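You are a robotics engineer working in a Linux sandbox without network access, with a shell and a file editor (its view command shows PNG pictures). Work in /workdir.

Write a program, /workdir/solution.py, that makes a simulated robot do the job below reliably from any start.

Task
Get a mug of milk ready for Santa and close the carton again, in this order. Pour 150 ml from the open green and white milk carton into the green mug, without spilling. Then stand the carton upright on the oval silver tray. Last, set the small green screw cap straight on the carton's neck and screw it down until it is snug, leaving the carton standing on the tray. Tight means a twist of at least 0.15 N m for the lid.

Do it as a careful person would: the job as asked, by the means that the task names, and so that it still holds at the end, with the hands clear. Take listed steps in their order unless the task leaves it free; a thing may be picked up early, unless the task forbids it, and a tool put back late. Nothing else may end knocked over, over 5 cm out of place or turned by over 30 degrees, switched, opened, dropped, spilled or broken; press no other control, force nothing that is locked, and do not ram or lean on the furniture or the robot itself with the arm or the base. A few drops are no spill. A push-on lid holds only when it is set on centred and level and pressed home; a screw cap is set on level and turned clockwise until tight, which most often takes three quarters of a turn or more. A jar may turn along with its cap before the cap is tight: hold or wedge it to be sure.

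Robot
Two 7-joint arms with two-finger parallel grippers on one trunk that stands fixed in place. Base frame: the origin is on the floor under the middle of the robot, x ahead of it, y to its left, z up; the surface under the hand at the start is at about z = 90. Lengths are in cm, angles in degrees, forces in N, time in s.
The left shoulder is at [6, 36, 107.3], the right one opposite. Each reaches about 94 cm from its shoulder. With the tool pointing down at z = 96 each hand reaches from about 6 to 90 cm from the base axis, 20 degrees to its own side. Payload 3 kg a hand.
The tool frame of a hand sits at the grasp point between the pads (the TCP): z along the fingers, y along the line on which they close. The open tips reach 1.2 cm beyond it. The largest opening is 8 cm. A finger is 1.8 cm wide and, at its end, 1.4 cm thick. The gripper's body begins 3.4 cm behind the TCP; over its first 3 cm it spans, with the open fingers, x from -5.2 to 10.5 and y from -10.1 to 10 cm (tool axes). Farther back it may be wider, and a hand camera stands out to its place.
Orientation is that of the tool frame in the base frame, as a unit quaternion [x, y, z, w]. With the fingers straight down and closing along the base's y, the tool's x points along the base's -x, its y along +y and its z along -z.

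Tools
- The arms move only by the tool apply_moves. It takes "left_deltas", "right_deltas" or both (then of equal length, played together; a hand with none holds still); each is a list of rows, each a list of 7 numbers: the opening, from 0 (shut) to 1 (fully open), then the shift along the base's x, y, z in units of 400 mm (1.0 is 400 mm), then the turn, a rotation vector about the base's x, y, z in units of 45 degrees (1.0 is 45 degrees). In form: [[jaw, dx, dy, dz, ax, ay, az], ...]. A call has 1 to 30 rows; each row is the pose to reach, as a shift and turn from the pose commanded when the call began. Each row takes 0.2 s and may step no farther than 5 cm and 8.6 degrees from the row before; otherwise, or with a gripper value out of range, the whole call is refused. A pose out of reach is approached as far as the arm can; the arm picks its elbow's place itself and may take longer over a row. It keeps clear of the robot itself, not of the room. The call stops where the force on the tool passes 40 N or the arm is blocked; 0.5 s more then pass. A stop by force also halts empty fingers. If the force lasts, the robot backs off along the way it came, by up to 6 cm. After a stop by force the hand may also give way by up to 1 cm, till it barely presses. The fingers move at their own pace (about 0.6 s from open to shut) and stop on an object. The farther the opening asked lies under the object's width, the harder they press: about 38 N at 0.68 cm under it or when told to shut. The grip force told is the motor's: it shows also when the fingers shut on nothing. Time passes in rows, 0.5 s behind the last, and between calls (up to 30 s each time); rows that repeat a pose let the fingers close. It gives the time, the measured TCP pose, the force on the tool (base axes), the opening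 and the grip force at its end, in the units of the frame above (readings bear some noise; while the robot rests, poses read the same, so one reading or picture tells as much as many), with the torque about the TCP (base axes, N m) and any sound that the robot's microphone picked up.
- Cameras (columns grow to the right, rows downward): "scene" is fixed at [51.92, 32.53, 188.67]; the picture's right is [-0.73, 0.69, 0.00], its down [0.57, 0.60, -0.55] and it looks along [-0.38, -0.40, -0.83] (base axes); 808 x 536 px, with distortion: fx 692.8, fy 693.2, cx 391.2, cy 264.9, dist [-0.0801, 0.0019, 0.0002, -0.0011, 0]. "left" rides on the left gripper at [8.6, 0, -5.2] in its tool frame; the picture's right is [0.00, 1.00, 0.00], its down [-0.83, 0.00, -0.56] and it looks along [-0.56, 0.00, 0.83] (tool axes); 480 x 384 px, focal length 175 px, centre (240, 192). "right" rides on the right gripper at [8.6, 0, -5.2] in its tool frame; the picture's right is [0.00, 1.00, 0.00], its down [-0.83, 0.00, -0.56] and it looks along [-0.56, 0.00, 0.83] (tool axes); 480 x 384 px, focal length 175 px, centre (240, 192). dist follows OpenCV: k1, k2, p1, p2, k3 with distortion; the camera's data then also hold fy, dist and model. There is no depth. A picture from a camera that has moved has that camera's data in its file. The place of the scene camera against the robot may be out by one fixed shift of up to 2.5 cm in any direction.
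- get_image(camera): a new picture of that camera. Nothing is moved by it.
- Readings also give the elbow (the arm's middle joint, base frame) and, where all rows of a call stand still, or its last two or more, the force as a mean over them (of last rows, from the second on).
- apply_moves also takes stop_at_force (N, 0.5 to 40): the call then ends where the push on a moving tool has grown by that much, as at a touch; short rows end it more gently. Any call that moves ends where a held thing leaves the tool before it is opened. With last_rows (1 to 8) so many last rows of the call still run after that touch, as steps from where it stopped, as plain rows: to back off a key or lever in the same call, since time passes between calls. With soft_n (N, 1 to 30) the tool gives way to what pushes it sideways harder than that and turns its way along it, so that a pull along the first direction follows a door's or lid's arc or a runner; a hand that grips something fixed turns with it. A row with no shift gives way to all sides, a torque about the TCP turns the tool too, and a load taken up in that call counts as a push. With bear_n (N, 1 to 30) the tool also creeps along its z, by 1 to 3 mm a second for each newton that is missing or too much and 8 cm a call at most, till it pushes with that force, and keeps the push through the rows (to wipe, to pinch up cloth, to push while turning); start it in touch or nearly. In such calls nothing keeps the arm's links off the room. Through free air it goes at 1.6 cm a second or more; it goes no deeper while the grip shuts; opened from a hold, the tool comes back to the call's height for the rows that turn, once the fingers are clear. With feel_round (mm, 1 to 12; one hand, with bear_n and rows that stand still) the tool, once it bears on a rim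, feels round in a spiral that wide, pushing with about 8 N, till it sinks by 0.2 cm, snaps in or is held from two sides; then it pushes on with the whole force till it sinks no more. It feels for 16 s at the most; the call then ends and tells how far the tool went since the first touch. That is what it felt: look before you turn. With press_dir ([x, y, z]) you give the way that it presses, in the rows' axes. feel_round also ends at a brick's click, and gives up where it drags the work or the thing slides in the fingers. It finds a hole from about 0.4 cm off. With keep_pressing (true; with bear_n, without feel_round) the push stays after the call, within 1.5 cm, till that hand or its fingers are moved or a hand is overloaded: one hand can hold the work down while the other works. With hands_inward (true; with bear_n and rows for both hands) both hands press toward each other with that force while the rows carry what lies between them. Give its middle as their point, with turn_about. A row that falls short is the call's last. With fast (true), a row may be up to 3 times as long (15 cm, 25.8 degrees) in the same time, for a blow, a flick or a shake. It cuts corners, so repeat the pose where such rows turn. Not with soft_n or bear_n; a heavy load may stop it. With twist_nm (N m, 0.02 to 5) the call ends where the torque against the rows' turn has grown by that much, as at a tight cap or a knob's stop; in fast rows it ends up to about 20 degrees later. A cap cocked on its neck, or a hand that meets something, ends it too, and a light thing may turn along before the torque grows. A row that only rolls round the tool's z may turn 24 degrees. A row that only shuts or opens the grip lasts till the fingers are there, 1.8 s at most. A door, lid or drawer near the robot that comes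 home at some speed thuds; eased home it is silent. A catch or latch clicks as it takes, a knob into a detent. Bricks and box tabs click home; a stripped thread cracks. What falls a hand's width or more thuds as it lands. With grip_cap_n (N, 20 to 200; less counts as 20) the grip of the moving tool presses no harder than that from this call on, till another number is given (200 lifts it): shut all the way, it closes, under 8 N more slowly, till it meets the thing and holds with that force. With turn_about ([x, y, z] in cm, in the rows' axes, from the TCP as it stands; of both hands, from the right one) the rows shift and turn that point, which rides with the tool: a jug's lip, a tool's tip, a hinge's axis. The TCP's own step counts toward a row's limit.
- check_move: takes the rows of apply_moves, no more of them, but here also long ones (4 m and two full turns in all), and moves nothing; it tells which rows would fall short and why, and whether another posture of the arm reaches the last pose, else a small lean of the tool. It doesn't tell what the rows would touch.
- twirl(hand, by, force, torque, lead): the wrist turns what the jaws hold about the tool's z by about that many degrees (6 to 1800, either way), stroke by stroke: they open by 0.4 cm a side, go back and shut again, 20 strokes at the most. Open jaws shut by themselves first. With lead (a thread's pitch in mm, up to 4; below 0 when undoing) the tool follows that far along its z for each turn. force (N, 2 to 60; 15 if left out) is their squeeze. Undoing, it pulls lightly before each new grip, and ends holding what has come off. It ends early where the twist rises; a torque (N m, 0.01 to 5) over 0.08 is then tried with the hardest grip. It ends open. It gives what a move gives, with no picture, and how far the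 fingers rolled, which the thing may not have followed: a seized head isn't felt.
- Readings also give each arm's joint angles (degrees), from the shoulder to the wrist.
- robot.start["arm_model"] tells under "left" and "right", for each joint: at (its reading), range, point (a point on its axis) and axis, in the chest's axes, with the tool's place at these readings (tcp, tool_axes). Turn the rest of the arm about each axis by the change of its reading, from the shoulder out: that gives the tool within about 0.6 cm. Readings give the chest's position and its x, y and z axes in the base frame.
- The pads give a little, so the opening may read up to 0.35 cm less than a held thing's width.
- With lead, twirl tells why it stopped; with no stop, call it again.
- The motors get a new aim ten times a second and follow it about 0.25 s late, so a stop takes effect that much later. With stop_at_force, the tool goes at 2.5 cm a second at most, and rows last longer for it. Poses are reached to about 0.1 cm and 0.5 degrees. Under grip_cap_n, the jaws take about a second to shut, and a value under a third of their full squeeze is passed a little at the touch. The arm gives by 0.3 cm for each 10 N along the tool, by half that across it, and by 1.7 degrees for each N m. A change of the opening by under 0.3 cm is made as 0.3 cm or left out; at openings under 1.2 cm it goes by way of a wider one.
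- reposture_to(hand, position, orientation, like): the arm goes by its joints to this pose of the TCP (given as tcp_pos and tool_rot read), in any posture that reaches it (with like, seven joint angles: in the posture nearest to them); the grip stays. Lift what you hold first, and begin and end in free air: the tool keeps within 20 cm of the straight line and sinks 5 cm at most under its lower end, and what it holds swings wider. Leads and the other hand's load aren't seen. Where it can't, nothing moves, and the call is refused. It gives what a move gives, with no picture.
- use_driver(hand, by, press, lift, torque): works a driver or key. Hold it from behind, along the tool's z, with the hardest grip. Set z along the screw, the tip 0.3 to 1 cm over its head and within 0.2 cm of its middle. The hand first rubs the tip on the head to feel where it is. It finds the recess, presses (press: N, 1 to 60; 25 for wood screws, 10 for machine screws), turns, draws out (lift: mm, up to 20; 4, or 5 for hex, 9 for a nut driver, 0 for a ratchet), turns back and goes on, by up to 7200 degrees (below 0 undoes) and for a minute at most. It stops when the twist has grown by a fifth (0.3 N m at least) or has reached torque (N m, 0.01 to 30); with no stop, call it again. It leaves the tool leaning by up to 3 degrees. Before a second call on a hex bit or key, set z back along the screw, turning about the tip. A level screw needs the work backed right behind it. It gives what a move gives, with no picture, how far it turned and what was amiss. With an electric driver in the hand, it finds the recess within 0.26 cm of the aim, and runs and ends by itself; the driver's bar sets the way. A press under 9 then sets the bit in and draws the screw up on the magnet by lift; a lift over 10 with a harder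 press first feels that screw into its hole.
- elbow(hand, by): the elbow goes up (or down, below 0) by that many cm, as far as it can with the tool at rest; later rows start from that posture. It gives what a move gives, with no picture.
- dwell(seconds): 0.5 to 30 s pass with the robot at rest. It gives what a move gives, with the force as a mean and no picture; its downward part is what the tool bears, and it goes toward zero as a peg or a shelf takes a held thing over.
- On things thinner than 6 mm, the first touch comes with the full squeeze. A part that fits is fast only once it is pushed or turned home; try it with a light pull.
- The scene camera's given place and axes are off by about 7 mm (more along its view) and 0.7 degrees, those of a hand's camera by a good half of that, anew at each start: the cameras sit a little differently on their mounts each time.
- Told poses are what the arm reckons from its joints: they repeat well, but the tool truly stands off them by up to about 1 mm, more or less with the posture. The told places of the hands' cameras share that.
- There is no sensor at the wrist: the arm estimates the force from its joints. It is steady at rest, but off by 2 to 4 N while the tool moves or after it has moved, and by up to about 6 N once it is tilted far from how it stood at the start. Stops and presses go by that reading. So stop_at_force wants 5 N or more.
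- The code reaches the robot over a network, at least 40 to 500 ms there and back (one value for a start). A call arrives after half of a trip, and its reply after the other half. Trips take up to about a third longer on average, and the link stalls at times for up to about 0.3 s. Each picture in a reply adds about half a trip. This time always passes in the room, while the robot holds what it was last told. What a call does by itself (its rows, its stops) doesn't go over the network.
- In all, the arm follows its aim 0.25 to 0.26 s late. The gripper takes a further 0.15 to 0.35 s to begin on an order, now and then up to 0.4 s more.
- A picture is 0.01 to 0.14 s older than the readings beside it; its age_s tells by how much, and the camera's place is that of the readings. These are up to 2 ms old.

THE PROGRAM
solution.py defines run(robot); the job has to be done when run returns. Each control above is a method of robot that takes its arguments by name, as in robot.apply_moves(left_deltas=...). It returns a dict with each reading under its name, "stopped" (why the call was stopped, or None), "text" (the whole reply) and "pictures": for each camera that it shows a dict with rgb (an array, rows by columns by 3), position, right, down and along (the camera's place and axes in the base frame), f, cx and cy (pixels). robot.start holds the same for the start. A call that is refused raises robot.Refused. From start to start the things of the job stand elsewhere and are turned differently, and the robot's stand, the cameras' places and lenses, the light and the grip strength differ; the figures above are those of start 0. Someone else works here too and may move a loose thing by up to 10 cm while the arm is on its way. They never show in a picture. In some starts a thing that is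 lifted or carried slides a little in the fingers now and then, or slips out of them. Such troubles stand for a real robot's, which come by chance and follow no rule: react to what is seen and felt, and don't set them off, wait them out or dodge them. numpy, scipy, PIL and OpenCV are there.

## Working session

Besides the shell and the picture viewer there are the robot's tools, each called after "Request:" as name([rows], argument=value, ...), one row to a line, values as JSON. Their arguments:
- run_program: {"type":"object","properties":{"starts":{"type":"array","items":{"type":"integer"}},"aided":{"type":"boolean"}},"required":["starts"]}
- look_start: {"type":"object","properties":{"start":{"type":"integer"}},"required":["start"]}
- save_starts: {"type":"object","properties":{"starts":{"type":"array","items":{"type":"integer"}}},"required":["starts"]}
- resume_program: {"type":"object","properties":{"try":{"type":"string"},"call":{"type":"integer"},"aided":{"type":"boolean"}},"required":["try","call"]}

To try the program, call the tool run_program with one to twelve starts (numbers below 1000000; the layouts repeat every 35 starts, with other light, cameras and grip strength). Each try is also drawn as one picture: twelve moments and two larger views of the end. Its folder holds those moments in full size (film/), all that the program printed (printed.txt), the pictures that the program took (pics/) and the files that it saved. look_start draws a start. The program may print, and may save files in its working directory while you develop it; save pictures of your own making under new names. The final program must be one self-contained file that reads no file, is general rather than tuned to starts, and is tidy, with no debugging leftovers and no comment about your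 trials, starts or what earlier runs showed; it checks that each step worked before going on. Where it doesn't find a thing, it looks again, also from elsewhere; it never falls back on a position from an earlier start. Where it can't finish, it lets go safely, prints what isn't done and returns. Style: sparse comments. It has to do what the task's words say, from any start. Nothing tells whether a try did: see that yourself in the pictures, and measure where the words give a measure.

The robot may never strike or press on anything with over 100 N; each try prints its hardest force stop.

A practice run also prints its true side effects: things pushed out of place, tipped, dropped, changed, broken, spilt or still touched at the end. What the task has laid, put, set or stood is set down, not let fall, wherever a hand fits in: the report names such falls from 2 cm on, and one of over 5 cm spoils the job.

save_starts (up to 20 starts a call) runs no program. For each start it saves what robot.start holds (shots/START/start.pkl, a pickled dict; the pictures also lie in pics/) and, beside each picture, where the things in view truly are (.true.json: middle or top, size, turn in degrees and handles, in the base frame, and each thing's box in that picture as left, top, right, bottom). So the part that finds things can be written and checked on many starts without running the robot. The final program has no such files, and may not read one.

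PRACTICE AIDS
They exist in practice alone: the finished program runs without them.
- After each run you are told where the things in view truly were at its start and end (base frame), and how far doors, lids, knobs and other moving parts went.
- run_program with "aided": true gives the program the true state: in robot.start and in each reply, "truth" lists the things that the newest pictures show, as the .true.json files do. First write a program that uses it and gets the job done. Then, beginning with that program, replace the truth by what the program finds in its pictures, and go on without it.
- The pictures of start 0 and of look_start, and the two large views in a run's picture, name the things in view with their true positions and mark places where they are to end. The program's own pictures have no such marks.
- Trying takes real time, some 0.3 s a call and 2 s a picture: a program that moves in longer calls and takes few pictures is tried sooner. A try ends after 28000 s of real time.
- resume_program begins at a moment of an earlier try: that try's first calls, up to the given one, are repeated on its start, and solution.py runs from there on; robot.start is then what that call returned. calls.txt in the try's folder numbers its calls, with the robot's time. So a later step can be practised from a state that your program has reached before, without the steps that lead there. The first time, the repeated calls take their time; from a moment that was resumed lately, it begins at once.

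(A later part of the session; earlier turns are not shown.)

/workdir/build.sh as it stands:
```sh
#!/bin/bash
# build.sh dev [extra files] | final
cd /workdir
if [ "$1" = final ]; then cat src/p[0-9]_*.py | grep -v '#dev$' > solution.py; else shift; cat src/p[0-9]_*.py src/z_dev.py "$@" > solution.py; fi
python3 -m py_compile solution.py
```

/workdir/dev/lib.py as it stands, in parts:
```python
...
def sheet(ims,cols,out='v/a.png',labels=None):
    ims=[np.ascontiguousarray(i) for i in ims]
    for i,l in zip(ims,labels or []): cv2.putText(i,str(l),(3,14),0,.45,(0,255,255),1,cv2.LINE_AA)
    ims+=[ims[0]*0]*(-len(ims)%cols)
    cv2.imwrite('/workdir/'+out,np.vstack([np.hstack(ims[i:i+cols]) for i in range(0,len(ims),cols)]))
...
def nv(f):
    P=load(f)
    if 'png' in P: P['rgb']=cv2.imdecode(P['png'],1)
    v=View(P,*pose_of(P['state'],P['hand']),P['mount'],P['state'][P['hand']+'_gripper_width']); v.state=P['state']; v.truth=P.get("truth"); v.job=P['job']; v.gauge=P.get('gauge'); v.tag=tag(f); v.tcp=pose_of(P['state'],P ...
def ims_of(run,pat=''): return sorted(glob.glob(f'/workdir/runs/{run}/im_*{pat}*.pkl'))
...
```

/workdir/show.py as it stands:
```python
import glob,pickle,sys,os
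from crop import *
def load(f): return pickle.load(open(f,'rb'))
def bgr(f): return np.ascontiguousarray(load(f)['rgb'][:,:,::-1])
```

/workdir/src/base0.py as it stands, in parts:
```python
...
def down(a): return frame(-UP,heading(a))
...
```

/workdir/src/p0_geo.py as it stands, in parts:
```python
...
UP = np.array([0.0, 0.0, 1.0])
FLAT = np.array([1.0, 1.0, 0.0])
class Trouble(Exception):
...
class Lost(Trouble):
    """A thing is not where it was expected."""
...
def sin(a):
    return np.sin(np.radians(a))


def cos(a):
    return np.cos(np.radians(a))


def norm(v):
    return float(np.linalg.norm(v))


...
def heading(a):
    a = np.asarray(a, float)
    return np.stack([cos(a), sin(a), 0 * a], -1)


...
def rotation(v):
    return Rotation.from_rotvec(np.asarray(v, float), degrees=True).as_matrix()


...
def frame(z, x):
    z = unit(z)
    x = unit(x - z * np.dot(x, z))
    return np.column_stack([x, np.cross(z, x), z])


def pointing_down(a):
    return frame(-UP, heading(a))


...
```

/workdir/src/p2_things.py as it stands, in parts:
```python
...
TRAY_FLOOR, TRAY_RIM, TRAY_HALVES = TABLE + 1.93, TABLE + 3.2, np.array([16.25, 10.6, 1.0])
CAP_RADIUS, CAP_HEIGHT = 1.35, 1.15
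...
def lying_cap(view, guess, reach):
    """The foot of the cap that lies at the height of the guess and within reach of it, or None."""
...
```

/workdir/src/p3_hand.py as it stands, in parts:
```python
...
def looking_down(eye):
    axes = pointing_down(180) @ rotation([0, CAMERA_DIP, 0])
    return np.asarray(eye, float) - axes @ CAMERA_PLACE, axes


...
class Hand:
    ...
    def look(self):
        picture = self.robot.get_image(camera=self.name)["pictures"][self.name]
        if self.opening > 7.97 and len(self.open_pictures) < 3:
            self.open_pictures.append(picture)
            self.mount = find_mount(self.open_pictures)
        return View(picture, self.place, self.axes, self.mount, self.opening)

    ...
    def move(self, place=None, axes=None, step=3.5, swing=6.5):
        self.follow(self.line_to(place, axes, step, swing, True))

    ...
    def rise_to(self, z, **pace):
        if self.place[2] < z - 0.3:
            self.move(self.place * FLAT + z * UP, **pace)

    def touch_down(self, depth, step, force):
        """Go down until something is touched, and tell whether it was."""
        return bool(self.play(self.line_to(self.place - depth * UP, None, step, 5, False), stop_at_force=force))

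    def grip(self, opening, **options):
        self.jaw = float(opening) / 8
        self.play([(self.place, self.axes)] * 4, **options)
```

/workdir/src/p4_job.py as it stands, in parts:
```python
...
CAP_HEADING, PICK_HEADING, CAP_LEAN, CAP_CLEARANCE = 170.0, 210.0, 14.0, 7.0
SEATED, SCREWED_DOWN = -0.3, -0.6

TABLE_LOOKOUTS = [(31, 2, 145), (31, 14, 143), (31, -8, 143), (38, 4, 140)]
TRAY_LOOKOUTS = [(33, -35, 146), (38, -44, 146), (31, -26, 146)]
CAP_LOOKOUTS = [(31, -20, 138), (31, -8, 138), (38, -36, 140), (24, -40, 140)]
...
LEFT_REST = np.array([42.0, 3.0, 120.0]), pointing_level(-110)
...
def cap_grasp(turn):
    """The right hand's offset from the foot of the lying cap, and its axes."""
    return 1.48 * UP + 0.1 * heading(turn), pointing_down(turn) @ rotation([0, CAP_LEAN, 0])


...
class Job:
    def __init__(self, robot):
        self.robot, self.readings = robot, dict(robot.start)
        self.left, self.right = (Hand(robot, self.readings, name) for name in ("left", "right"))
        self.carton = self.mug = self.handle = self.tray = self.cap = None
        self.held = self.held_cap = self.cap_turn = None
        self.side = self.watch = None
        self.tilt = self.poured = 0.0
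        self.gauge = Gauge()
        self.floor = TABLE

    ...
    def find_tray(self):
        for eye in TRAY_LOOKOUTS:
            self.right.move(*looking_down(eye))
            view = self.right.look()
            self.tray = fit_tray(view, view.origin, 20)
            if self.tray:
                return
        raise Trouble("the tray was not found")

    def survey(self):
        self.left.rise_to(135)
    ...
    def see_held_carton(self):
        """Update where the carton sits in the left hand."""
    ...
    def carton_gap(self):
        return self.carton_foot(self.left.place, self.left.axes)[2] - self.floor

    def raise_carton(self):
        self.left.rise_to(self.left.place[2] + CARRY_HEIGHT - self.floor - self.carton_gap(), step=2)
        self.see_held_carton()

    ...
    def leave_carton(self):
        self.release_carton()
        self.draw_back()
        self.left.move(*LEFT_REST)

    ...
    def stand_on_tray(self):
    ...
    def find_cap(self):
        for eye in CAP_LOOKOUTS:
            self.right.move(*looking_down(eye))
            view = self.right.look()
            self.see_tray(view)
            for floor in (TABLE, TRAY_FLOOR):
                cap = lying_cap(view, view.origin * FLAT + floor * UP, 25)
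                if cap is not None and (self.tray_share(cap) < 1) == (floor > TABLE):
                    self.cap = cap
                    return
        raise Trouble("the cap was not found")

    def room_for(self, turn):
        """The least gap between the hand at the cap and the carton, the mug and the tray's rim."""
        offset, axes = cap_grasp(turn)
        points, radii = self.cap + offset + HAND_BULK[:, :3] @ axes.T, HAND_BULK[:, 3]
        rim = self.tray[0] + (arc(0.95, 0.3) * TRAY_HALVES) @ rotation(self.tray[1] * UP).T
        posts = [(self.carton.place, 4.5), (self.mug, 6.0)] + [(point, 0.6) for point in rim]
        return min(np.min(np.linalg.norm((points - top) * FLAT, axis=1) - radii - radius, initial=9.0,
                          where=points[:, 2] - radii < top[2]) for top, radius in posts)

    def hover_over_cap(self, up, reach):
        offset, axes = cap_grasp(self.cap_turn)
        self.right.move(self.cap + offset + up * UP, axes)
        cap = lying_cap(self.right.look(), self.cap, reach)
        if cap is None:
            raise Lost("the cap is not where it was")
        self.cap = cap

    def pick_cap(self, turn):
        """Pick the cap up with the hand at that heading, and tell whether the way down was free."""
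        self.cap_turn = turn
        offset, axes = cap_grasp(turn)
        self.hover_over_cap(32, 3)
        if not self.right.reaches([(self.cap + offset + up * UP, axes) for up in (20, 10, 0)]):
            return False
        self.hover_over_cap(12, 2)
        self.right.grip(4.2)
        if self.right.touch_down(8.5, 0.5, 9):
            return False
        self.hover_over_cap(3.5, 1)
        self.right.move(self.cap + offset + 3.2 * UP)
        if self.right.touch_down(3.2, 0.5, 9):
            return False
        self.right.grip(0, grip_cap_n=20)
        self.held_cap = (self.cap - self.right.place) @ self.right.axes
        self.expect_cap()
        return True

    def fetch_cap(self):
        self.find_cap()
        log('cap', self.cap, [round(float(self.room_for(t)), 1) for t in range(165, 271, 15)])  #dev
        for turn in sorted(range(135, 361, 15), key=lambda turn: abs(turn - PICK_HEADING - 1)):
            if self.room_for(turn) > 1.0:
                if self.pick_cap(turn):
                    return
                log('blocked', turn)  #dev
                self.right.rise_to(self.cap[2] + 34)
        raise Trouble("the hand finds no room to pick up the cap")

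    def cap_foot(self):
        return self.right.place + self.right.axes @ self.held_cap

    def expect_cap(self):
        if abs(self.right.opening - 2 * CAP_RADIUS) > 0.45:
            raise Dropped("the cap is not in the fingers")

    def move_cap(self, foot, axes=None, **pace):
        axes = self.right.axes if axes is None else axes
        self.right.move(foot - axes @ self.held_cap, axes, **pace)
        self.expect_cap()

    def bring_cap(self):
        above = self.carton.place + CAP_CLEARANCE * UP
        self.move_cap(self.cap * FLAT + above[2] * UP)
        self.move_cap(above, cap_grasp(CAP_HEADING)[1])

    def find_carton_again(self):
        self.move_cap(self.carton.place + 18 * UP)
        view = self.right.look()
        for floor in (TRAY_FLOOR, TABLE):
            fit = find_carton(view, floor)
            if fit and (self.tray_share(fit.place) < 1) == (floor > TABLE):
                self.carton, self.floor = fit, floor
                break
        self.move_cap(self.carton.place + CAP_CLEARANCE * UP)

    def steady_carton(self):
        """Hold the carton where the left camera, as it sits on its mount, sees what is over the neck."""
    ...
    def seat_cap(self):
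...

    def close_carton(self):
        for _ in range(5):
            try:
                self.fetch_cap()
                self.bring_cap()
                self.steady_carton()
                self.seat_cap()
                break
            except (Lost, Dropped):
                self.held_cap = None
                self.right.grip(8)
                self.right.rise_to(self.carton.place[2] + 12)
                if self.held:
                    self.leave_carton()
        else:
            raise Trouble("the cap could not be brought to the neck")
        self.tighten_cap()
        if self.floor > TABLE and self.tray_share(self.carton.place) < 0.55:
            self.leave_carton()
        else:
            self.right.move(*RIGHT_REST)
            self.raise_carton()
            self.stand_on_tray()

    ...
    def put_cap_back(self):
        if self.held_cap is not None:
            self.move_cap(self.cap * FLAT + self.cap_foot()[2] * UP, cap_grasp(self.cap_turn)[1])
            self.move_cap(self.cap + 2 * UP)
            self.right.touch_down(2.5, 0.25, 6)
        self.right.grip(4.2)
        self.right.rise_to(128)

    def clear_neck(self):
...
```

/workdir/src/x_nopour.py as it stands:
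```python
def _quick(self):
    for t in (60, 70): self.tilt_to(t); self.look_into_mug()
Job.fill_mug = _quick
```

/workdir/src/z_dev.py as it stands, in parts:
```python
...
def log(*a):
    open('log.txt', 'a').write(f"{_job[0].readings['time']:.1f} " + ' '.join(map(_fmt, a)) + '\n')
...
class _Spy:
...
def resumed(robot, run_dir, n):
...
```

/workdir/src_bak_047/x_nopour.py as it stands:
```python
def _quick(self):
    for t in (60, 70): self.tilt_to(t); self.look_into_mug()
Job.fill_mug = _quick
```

```bash
cd /workdir; cp -r src src_bak_056; python3 - <<'EOF'
import re
p='src/p4_job.py'; s=open(p).read()
def rep(a,b):
    global s
    assert s.count(a)==1,(s.count(a),a)
    s=s.replace(a,b)
rep("""        self.carton = self.mug = self.handle = self.tray = self.cap = None
        self.held = self.held_cap = self.cap_turn = None
""","""        self.carton = self.mug = self.handle = self.tray = self.cap = self.cap_home = None
        self.held = self.held_cap = self.cap_turn = self.cap_upturned = None
""")
rep('''        for eye in CAP_LOOKOUTS:
            self.right.move(*looking_down(eye))
''','''        for eye in CAP_LOOKOUTS:
            if self.held and norm((eye - self.left.place) * FLAT) < 22:
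                continue
            self.right.move(*looking_down(eye))
''')
rep('''                    self.cap = cap
                    return
        raise Trouble("the cap was not found")
''','''                    self.cap = cap
                    if self.cap_home is None:
                        self.cap_home = cap
                    return True
        return False
''')
rep('''        posts = [(self.carton.place, 4.5), (self.mug, 6.0)] + [(point, 0.6) for point in rim]
''','''        carton = self.left.place + self.left.axes @ self.held[0] if self.held else self.carton.place
        posts = [(carton, 4.5), (self.mug, 6.0)] + [(point, 0.6) for point in rim]
''')
rep('''        cap = lying_cap(self.right.look(), self.cap, reach)
        if cap is None:
            raise Lost("the cap is not where it was")
        self.cap = cap
''','''        view = self.right.look()
        cap = lying_cap(view, self.cap, reach)
        if cap is None:
            raise Lost("the cap is not where it was")
        self.cap = cap
        return view
''')
rep('''        self.hover_over_cap(3.5, 1)
''','''        view = self.hover_over_cap(3.5, 1)
        self.cap_upturned = shows_hollow(view, self.cap)
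''')
rep('''    def fetch_cap(self):
        self.find_cap()
''','''    def take_cap(self):
''')
rep('''                if self.pick_cap(turn):
                    return
''','''                if self.pick_cap(turn):
                    return True
''')
rep('''        raise Trouble("the hand finds no room to pick up the cap")
''','''        return False
''')
rep('''        if abs(self.right.opening - 2 * CAP_RADIUS) > 0.45:
''','''        if self.held_cap is not None and abs(self.right.opening - 2 * CAP_RADIUS) > 0.45:
''')
rep('''    def bring_cap(self):
        above = self.carton.place + CAP_CLEARANCE * UP
        self.move_cap(self.cap * FLAT + above[2] * UP)
        self.move_cap(above, cap_grasp(CAP_HEADING)[1])

    def find_carton_again(self):
        self.move_cap(self.carton.place + 18 * UP)
''','''    def hover_over_carton(self, up=CAP_CLEARANCE):
        offset, axes = cap_grasp(CAP_HEADING)
        place = self.carton.place + offset + up * UP
        self.right.rise_to(place[2])
        self.right.move(place, axes)
        self.expect_cap()

    def find_carton_again(self):
        self.hover_over_carton(18)
''')
rep('''        self.move_cap(self.carton.place + CAP_CLEARANCE * UP)

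''','''        self.hover_over_carton()

''')
rep('''    def close_carton(self):
        for _ in range(5):
            try:
                self.fetch_cap()
                self.bring_cap()
                self.steady_carton()
                self.seat_cap()
                break
            except (Lost, Dropped):
                self.held_cap = None
                self.right.grip(8)
                self.right.rise_to(self.carton.place[2] + 12)
                if self.held:
                    self.leave_carton()
''','''    def hold_carton_aside(self):
        self.hover_over_carton()
        self.steady_carton()
        self.right.move(*looking_down(TRAY_LOOKOUTS[0]))
        self.raise_carton()
        self.left.move(*LEFT_REST, step=2.5, swing=4)
        self.see_held_carton()

    def lay_cap(self, hand, foot, axes):
        """Lay the cap, whose foot is given in the tool frame, where it was first found."""
        place = self.cap_home - axes @ foot
        hand.rise_to(TRAY_RIM + 5)
        hand.move(place * FLAT + hand.place[2] * UP, axes)
        hand.move(place + 2 * UP)
        hand.touch_down(2.5, 0.25, 6)
        hand.grip(4.2, grip_cap_n=200)
        self.held_cap = None
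        hand.rise_to(128)
        hand.grip(8)

    def turn_cap_over(self):
        """Pass the upturned cap to the left hand, which takes it by its top and lays it down."""
        top, way = self.carton.place + HANDOVER, heading(75) * cos(15) - UP * sin(15)
        self.right.rise_to(top[2])
        self.move_cap(top, frame(way, -UP) @ rotation([0, CAP_LEAN, 0]))
        try:
            self.left.move(top + 10 * way, frame(-way, heading(165)))
            self.left.grip(4.2)
            self.left.move(top + 2 * way)
            self.left.look(), self.right.look()  #dev
            self.left.move(top + 0.2 * way, step=0.5)
            self.left.grip(0, grip_cap_n=20)
            self.left.look(), self.right.look()  #dev
            log('handover', self.left.opening, self.right.opening, self.readings['left_contact_force'], self.readings['right_contact_force'])  #dev
            if abs(self.left.opening - 2 * CAP_RADIUS) > 0.45:
                raise Lost("the left hand missed the cap")
            self.held_cap = None
            self.right.grip(4.2)
            self.right.move(self.right.place - 6 * way, step=1.5)
            self.right.move(*looking_down(TRAY_LOOKOUTS[1]))
            self.lay_cap(self.left, (0.2 + CAP_HEIGHT) * UP, pointing_down(180))
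        finally:
            self.left.grip(8, grip_cap_n=200)
            self.left.rise_to(LEFT_REST[0][2])
            self.left.move(*LEFT_REST)

    def fetch_cap(self):
        """Pick the cap up and tell that it is ready, or else do the next thing that a fallen cap needs."""
        found = self.find_cap()
        if not (found and self.take_cap()):
            if self.held:
                raise Trouble("the hand finds no room at the cap" if found else "the cap was not found")
            self.hold_carton_aside()
        elif self.held:
            self.put_cap_back()
            self.stand_on_tray()
        elif self.cap_upturned:
            self.turn_cap_over()
        else:
            return True
        return False

    def close_carton(self):
        for _ in range(10):
            try:
                if self.fetch_cap():
                    self.hover_over_carton()
                    self.steady_carton()
                    self.seat_cap()
                    break
            except (Lost, Dropped):
                self.held_cap = None
                self.right.grip(8)
                self.right.rise_to(self.carton.place[2] + 12)
                if self.held and self.carton_gap() < 4:
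                    self.leave_carton()
''')
rep('''            self.move_cap(self.cap * FLAT + self.cap_foot()[2] * UP, cap_grasp(self.cap_turn)[1])
            self.move_cap(self.cap + 2 * UP)
            self.right.touch_down(2.5, 0.25, 6)
        self.right.grip(4.2)
        self.right.rise_to(128)
''','''            self.lay_cap(self.right, self.held_cap, cap_grasp(self.home_turn)[1])
''')
rep('''SEATED, SCREWED_DOWN = -0.3, -0.6
''','''SEATED, SCREWED_DOWN = -0.3, -0.6
HANDOVER = np.array([6.0, 24.0, 10.0])
''')
open(p,'w').write(s)
EOF
grep -n "def lying_cap" -B2 -A12 src/p2_things.py; sed -n '/---- the cap/,/def line_up_cap/p' src/p4_job.py
```

```text
145-
146-
147:def lying_cap(view, guess, reach):
148-    """The foot of the cap that lies at the height of the guess and within reach of it, or None."""
149-    shifts = grid((reach, reach, 0), max(0.1, 1.2 / view.scale_at(guess)))
150-    rings = [view.mean(view.green, guess + arc(radius, CAP_HEIGHT / 2, n=12), shifts) for radius in (0.7, 2.3)]
151-    spread = [0.5] * 2 + [0.02] * 4
152-    fits = [fit_thing(view, view.green, cap_outline, guess + shift, [np.eye(3)], np.eye(3), (0.6, 0.6, 0), spread)
153-            for score, shift in best(rings[0] - rings[1], shifts, 4) if score > 0.6]
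154-    fit = max(fits, key=lambda f: f.contrast + f.support, default=None)
155-    lying_cap.q = (fit.contrast, fit.support, len(fits), sorted([f.contrast + f.support for f in fits] + [0])[-2]) if fit else None  #dev
156-    return fit.place if fit and fit.contrast > 0.7 and fit.support > 0.55 else None
157-
158-
159-def sight_axes(view, point):
    # ---- the cap

    def find_cap(self):
        for eye in CAP_LOOKOUTS:
            if self.held and norm((eye - self.left.place) * FLAT) < 22:
                continue
            self.right.move(*looking_down(eye))
            view = self.right.look()
            self.see_tray(view)
            for floor in (TABLE, TRAY_FLOOR):
                cap = lying_cap(view, view.origin * FLAT + floor * UP, 25)
                if cap is not None and (self.tray_share(cap) < 1) == (floor > TABLE):
                    self.cap = cap
                    if self.cap_home is None:
                        self.cap_home = cap
                    return True
        return False

    def room_for(self, turn):
        """The least gap between the hand at the cap and the carton, the mug and the tray's rim."""
        offset, axes = cap_grasp(turn)
        points, radii = self.cap + offset + HAND_BULK[:, :3] @ axes.T, HAND_BULK[:, 3]
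        rim = self.tray[0] + (arc(0.95, 0.3) * TRAY_HALVES) @ rotation(self.tray[1] * UP).T
        carton = self.left.place + self.left.axes @ self.held[0] if self.held else self.carton.place
        posts = [(carton, 4.5), (self.mug, 6.0)] + [(point, 0.6) for point in rim]
        return min(np.min(np.linalg.norm((points - top) * FLAT, axis=1) - radii - radius, initial=9.0,
                          where=points[:, 2] - radii < top[2]) for top, radius in posts)

    def hover_over_cap(self, up, reach):
        offset, axes = cap_grasp(self.cap_turn)
        self.right.move(self.cap + offset + up * UP, axes)
        view = self.right.look()
        cap = lying_cap(view, self.cap, reach)
        if cap is None:
            raise Lost("the cap is not where it was")
        self.cap = cap
        return view

    def pick_cap(self, turn):
        """Pick the cap up with the hand at that heading, and tell whether the way down was free."""
        self.cap_turn = turn
        offset, axes = cap_grasp(turn)
        self.hover_over_cap(32, 3)
        if not self.right.reaches([(self.cap + offset + up * UP, axes) for up in (20, 10, 0)]):
            return False
        self.hover_over_cap(12, 2)
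        self.right.grip(4.2)
        if self.right.touch_down(8.5, 0.5, 9):
            return False
        view = self.hover_over_cap(3.5, 1)
        self.cap_upturned = shows_hollow(view, self.cap)
        self.right.move(self.cap + offset + 3.2 * UP)
        if self.right.touch_down(3.2, 0.5, 9):
            return False
        self.right.grip(0, grip_cap_n=20)
        self.held_cap = (self.cap - self.right.place) @ self.right.axes
        self.expect_cap()
        return True

    def take_cap(self):
        log('cap', self.cap, [round(float(self.room_for(t)), 1) for t in range(165, 271, 15)])  #dev
        for turn in sorted(range(135, 361, 15), key=lambda turn: abs(turn - PICK_HEADING - 1)):
            if self.room_for(turn) > 1.0:
                if self.pick_cap(turn):
                    return True
                log('blocked', turn)  #dev
                self.right.rise_to(self.cap[2] + 34)
        return False

    def cap_foot(self):
        return self.right.place + self.right.axes @ self.held_cap

    def expect_cap(self):
        if self.held_cap is not None and abs(self.right.opening - 2 * CAP_RADIUS) > 0.45:
            raise Dropped("the cap is not in the fingers")

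    def move_cap(self, foot, axes=None, **pace):
        axes = self.right.axes if axes is None else axes
        self.right.move(foot - axes @ self.held_cap, axes, **pace)
        self.expect_cap()

    def hover_over_carton(self, up=CAP_CLEARANCE):
        offset, axes = cap_grasp(CAP_HEADING)
        place = self.carton.place + offset + up * UP
        self.right.rise_to(place[2])
        self.right.move(place, axes)
        self.expect_cap()

    def find_carton_again(self):
        self.hover_over_carton(18)
        view = self.right.look()
        for floor in (TRAY_FLOOR, TABLE):
            fit = find_carton(view, floor)
            if fit and (self.tray_share(fit.place) < 1) == (floor > TABLE):
                self.carton, self.floor = fit, floor
                break
        self.hover_over_carton()

    def steady_carton(self):
        """Hold the carton where the left camera, as it sits on its mount, sees what is over the neck."""
        higher = 0.8 * max(-self.left.mount[0], 0)
        farther = np.clip(self.left.mount[2], higher, 1.0)
        for _ in range(4):
            if not self.see_carton(self.right.look()):
                self.find_carton_again()
            try:
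                self.close_in(HOLD_SIDE, HOLD_DEPTH - higher, GRIP_INSET + farther, [(16, 0), (9, -2)])
                return
            except Lost:
                self.draw_back()
                self.left.move(*LEFT_REST)
        raise Trouble("the carton could not be held on the tray")

    def line_up_cap(self, top):
```

```bash
cd /workdir; python3 - <<'EOF'
p='src/p4_job.py'; s=open(p).read()
def rep(a,b):
    global s
    assert s.count(a)==1,(s.count(a),a)
    s=s.replace(a,b)
rep('''                    if self.cap_home is None:
                        self.cap_home = cap
''','')
rep('''        self.held_cap = (self.cap - self.right.place) @ self.right.axes
        self.expect_cap()
''','''        self.held_cap = (self.cap - self.right.place) @ self.right.axes
        self.cap_home = self.cap_home or (self.cap, axes)
        self.expect_cap()
''')
rep('''        place = self.cap_home - axes @ foot
        hand.rise_to(TRAY_RIM + 5)
''','''        place = self.cap_home[0] - axes @ foot
''')
rep("where it was first found","where it was first picked up")
rep('''        """Pick the cap up and tell that it is ready, or else do the next thing that a fallen cap needs."""
''','''        """Pick the cap up, and tell whether it is in hand, top up. One that has fallen may take several calls."""
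''')
rep('''            self.hold_carton_aside()
        elif self.held:
            self.put_cap_back()
            self.stand_on_tray()
        elif self.cap_upturned:
            self.turn_cap_over()
        else:
            return True
        return False
''','''            self.hold_carton_aside()
            return False
        if self.held:
            self.stand_on_tray()
        if self.cap_upturned:
            self.turn_cap_over()
        return not self.cap_upturned
''')
rep("cap_grasp(self.home_turn)[1]","self.cap_home[1]")
open(p,'w').write(s)
p='src/p2_things.py'; s=open(p).read()
rep('''def sight_axes(view, point):''','''def shows_hollow(view, foot):
    return False


def sight_axes(view, point):''')
open(p,'w').write(s)
EOF
cat > src/x_flip.py <<'EOF'
_calls = []
def shows_hollow(view, foot):
    _calls.append(1)
    return len(_calls) <= 2
EOF
cat > src/x_res.py <<'EOF'
def run(robot):
    robot = _Spy(robot)
    j = resumed(robot, '053_start1026', 18); j.cap_home = None
    j.close_carton(); print('Done')
EOF
./build.sh dev src/x_flip.py src/x_res.py
```

```text
(no output)
```

Request:
resume_program(try="053_start1026", call=54, aided=true)

```text
start 1026: the program ran to its end; ended at 313 s after 115 calls; force stops 0; side effects: none; picture: runs/058_start1026/film.png
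truly, at the start (base frame, cm): milk carton middle [27.3, -6.7, 101.6], turned -104.0 degrees; mug middle [32.7, 18.7, 94.7], turned 151.0 degrees; silver tray middle [27.4, -38.8, 91.7], turned -80.0 degrees; fir garland middle [58.2, -45.2, 103.3], turned -90.0 degrees; table lamp middle [29.9, -59.8, 107.5], turned -90.0 degrees; berry sprig middle [40.9, -13.5, 92.7], turned -80.0 degrees
truly, at the end (base frame, cm): milk carton middle [27.1, -37.3, 103.6], turned -98.0 degrees; mug middle [32.7, 18.7, 94.7], turned 151.0 degrees; silver tray middle [27.4, -39.4, 91.7], turned -80.0 degrees; lid middle [27.1, -37.3, 115.0], turned -34.0 degrees; berry sprig middle [40.9, -13.5, 92.7], turned -80.0 degrees; table lamp middle [29.9, -59.8, 107.5], turned -90.0 degrees; left sideboard drawer middle [42.2, 1.4, 76.1], slid to 0.0 (shut 0.0, open 34.0)
truly, parts that move: left sideboard drawer slides from 0 (shut) to 340 (open) mm: 0 at the start, 0 to 0 on the way, 0 at the end; wide sideboard drawer slides from 0 (shut) to 340 (open) mm: 0 at the start, 0 to 0 on the way, 0 at the end
Done
```

```bash
cd /workdir; cut -c1-200 runs/058_start1026/log.txt; cd dev; cat > u2.py <<'EOF'
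from lib import *
ims=[];labs=[]
for f in ims_of(sys.argv[1]):
    if 'turn_cap_over' not in f and 'hover' not in f: continue
    v=nv(f); P=load(f); rgb=cv2.imdecode(P['png'],1)
    ims.append(np.ascontiguousarray(rgb[:,:,::-1])); labs.append(v.tag+v.hand)
sheet(ims[:16],4,labels=labs)
EOF
python3 u2.py 058_start1026
```

```text
93.2 tray [0.21 0.1  0.  ] (0.62 0.54 1.00)
93.2 cap [ 25.93 -18.15  90.  ] (-0.00 0.00 0.30 1.00 1.70 2.40 3.10 3.80)
110.3 done pick_cap 4 0
129.4 handover 2.66 2.64 (4.10 0.00 2.00) (1.70 -2.40 -7.00)
137.9 TRUTH lid (25.80 -18.10 124.60) 43.00 179
142.2 TRUTH lid (25.90 -18.20 92.70) 47.00 178
145.2 TRUTH lid (25.90 -18.20 90.70) 47.00 178
145.2 STOP stopped in row 10 (left hand): the force on the tool changed by as much as was asked; the commanded pose now l
162.9 tray [ 0.02 -0.01  0.  ] (0.59 0.61 1.00)
162.9 cap [ 25.82 -18.31  90.  ] (-0.10 -0.10 0.20 0.80 1.60 2.20 3.00 3.70)
179.6 done pick_cap 12 0
197.9 handover 2.67 2.61 (3.70 0.30 -0.20) (0.20 1.10 -2.60)
206.4 TRUTH lid (26.00 -18.00 124.70) -76.00 1
210.8 TRUTH lid (26.00 -18.00 90.50) -84.00 0
210.8 STOP stopped in row 12 (left hand): the held thing left the tool; the commanded pose is now the measured one
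214.0 TROUBLE lay_cap Dropped('what the left hand held slipped out') (1324 689 692 675) [ 25.99 -18.08  93.33] [ 42.23 -43.97 136.91] 2.11 4.21
214.0 TRUTH silver tray (27.40 -39.40 91.70) -80.00 0
227.5 tray [ 0.04 -0.5   0.  ] (0.58 0.60 1.00)
227.5 cap [ 25.9  -18.22  90.  ] (0.50 0.50 0.80 1.40 2.10 2.80 3.50 4.20)
245.7 done pick_cap 20 0
260.6 done steady_carton 24 0
262.2 neck (0.73 -0.16 0.05 0.21)
264.0 line 0.03 0.01 0.82 0.31 (0.95 1.00)
265.7 line 0.03 0.03 0.37 0.31 (0.94 0.94)
265.7 STOP stopped in row 13 (right hand): the force on the tool changed by as much as was asked; the commanded pose now 
269.1 height (-0.51 0)
269.1 done seat_cap 29 0
301.5 twirl the twist at the wrist rose to the torque asked for 259.00 [-0.04  0.1   0.66]
304.7 height (-0.82 0) 0.46
306.6 done tighten_cap 30 0
```

View /workdir/v/a.png

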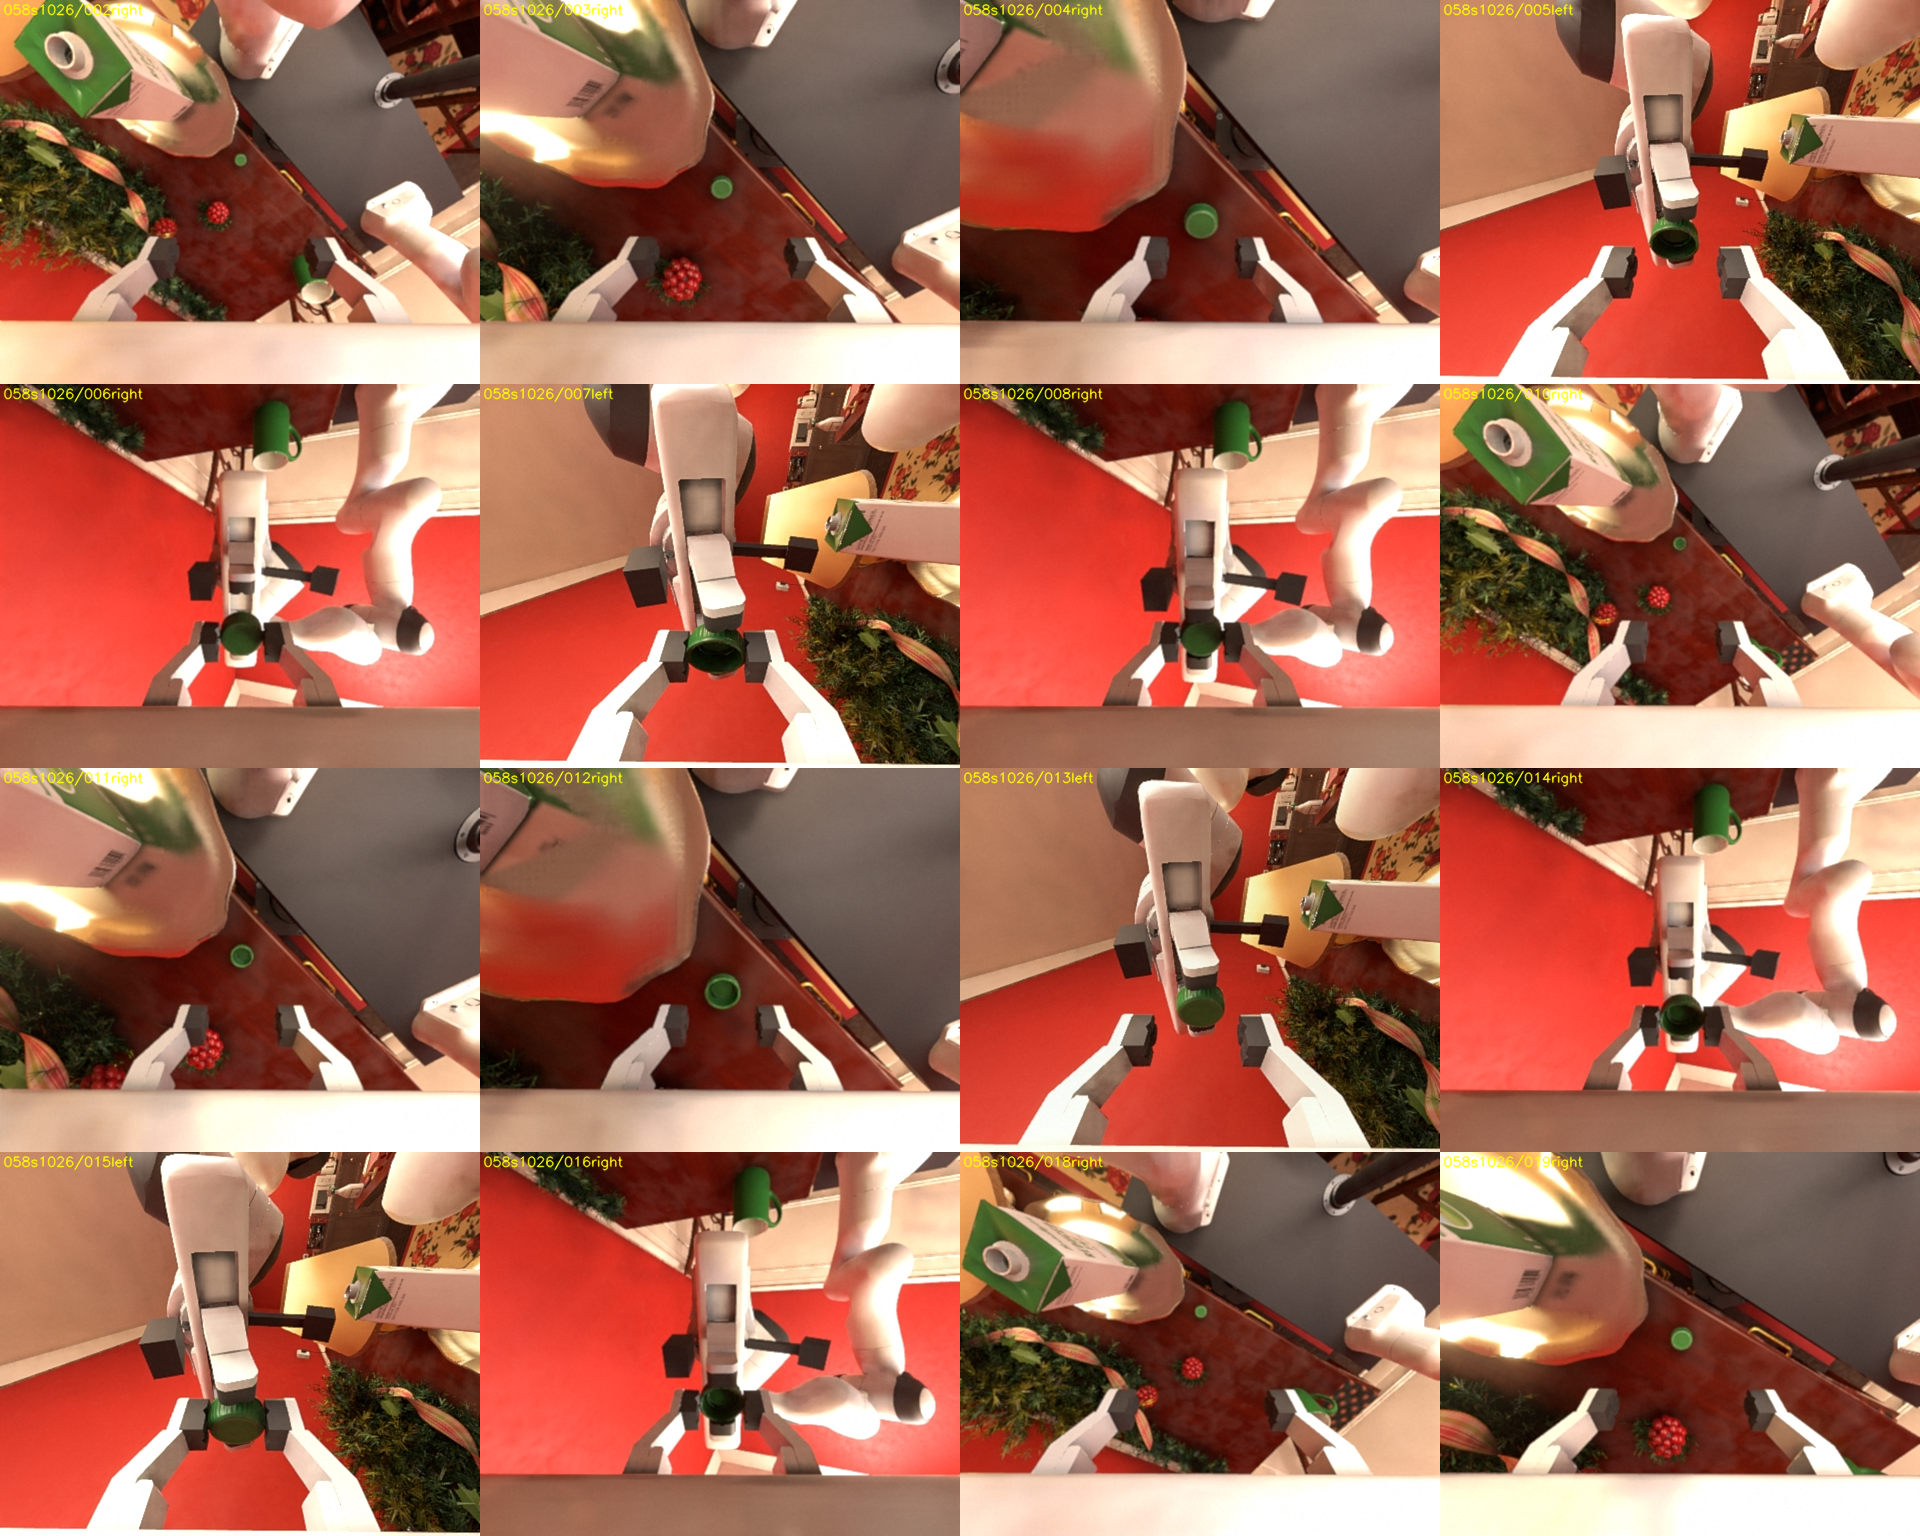

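View /workdir/runs/058_start1026/film.png

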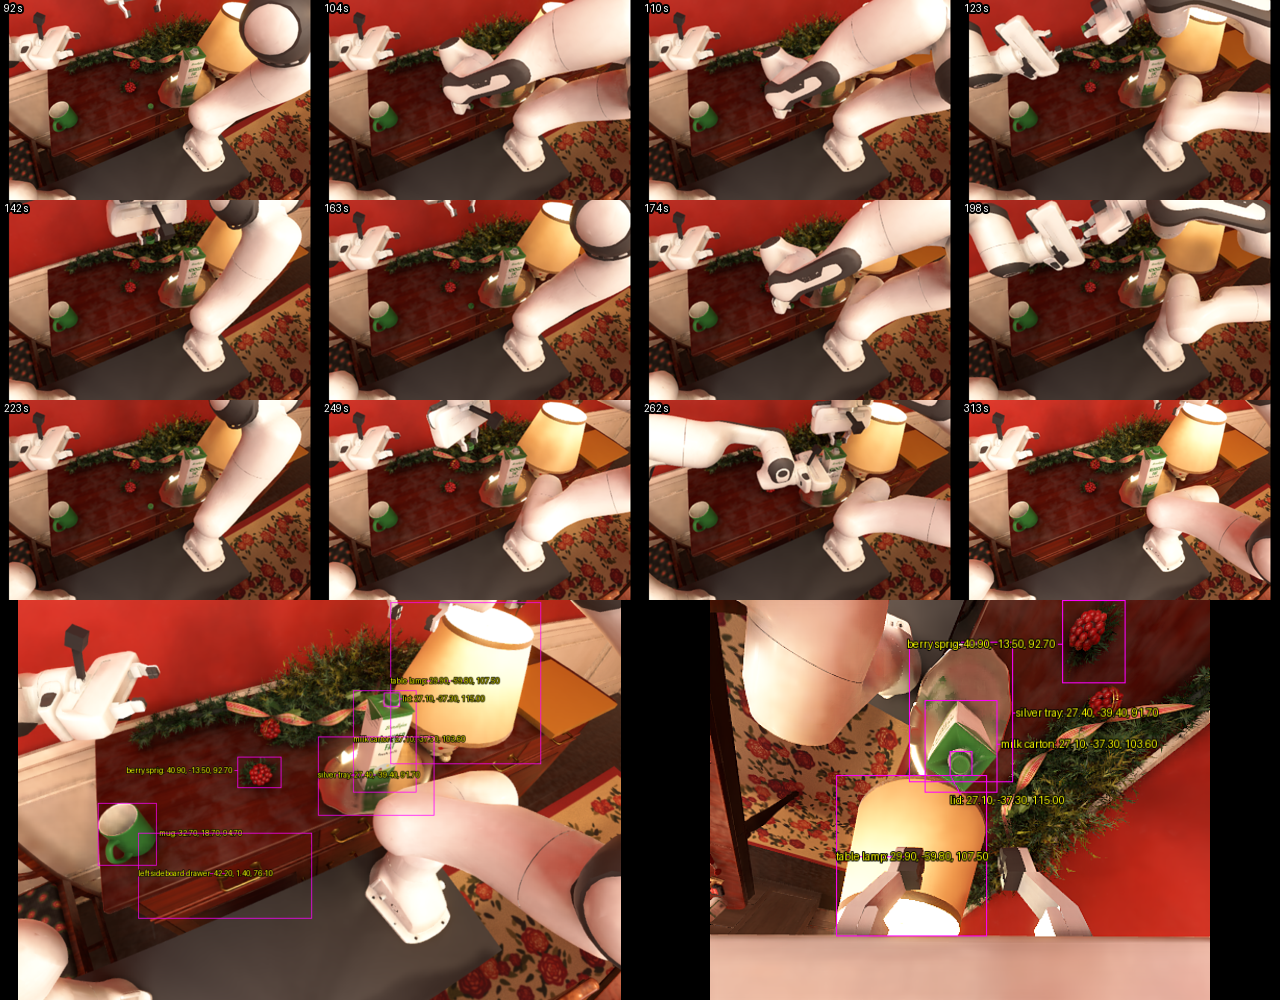

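```bash
cd /workdir; python3 - <<'EOF'
p='src/p4_job.py'; s=open(p).read()
def rep(a,b):
    global s
    assert s.count(a)==1,(s.count(a),a)
    s=s.replace(a,b)
rep('''        hand.touch_down(2.5, 0.25, 6)
        hand.grip(4.2, grip_cap_n=200)
        self.held_cap = None
        hand.rise_to(128)
        hand.grip(8)
''','''        hand.touch_down(2.5, 0.25, 6)
''')
rep('''        """Lay the cap, whose foot is given in the tool frame, where it was first picked up."""''',
'''        """Lower the cap, whose foot is given in the tool frame, to where it was first picked up."""''')
rep('''            self.left.grip(8, grip_cap_n=200)
            self.left.rise_to(LEFT_REST[0][2])
            self.left.move(*LEFT_REST)
''','''            self.left.grip(4.2, grip_cap_n=200)
            self.left.rise_to(top[2])
            self.left.move(*LEFT_REST)
            self.left.grip(8)
''')
rep('''                self.right.grip(8)
                self.right.rise_to(self.carton.place[2] + 12)
''','''                self.right.grip(4.2)
                self.right.rise_to(self.carton.place[2] + 12)
''')
rep('''            self.lay_cap(self.right, self.held_cap, self.cap_home[1])
''','''            self.lay_cap(self.right, self.held_cap, self.cap_home[1])
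        self.right.grip(4.2)
        self.right.rise_to(128)
''')
rep('''            self.left.look(), self.right.look()  #dev
            self.left.move(top + 0.2 * way, step=0.5)
            self.left.grip(0, grip_cap_n=20)
            self.left.look(), self.right.look()  #dev
''','''            self.left.move(top + 0.15 * way, step=0.5)
            self.left.grip(0, grip_cap_n=20)
            self.left.look()  #dev
''')
rep("(0.2 + CAP_HEIGHT) * UP","(0.15 + CAP_HEIGHT) * UP")
open(p,'w').write(s)
EOF
./build.sh dev src/x_nopour.py src/x_flip.py
```

```text
(no output)
```

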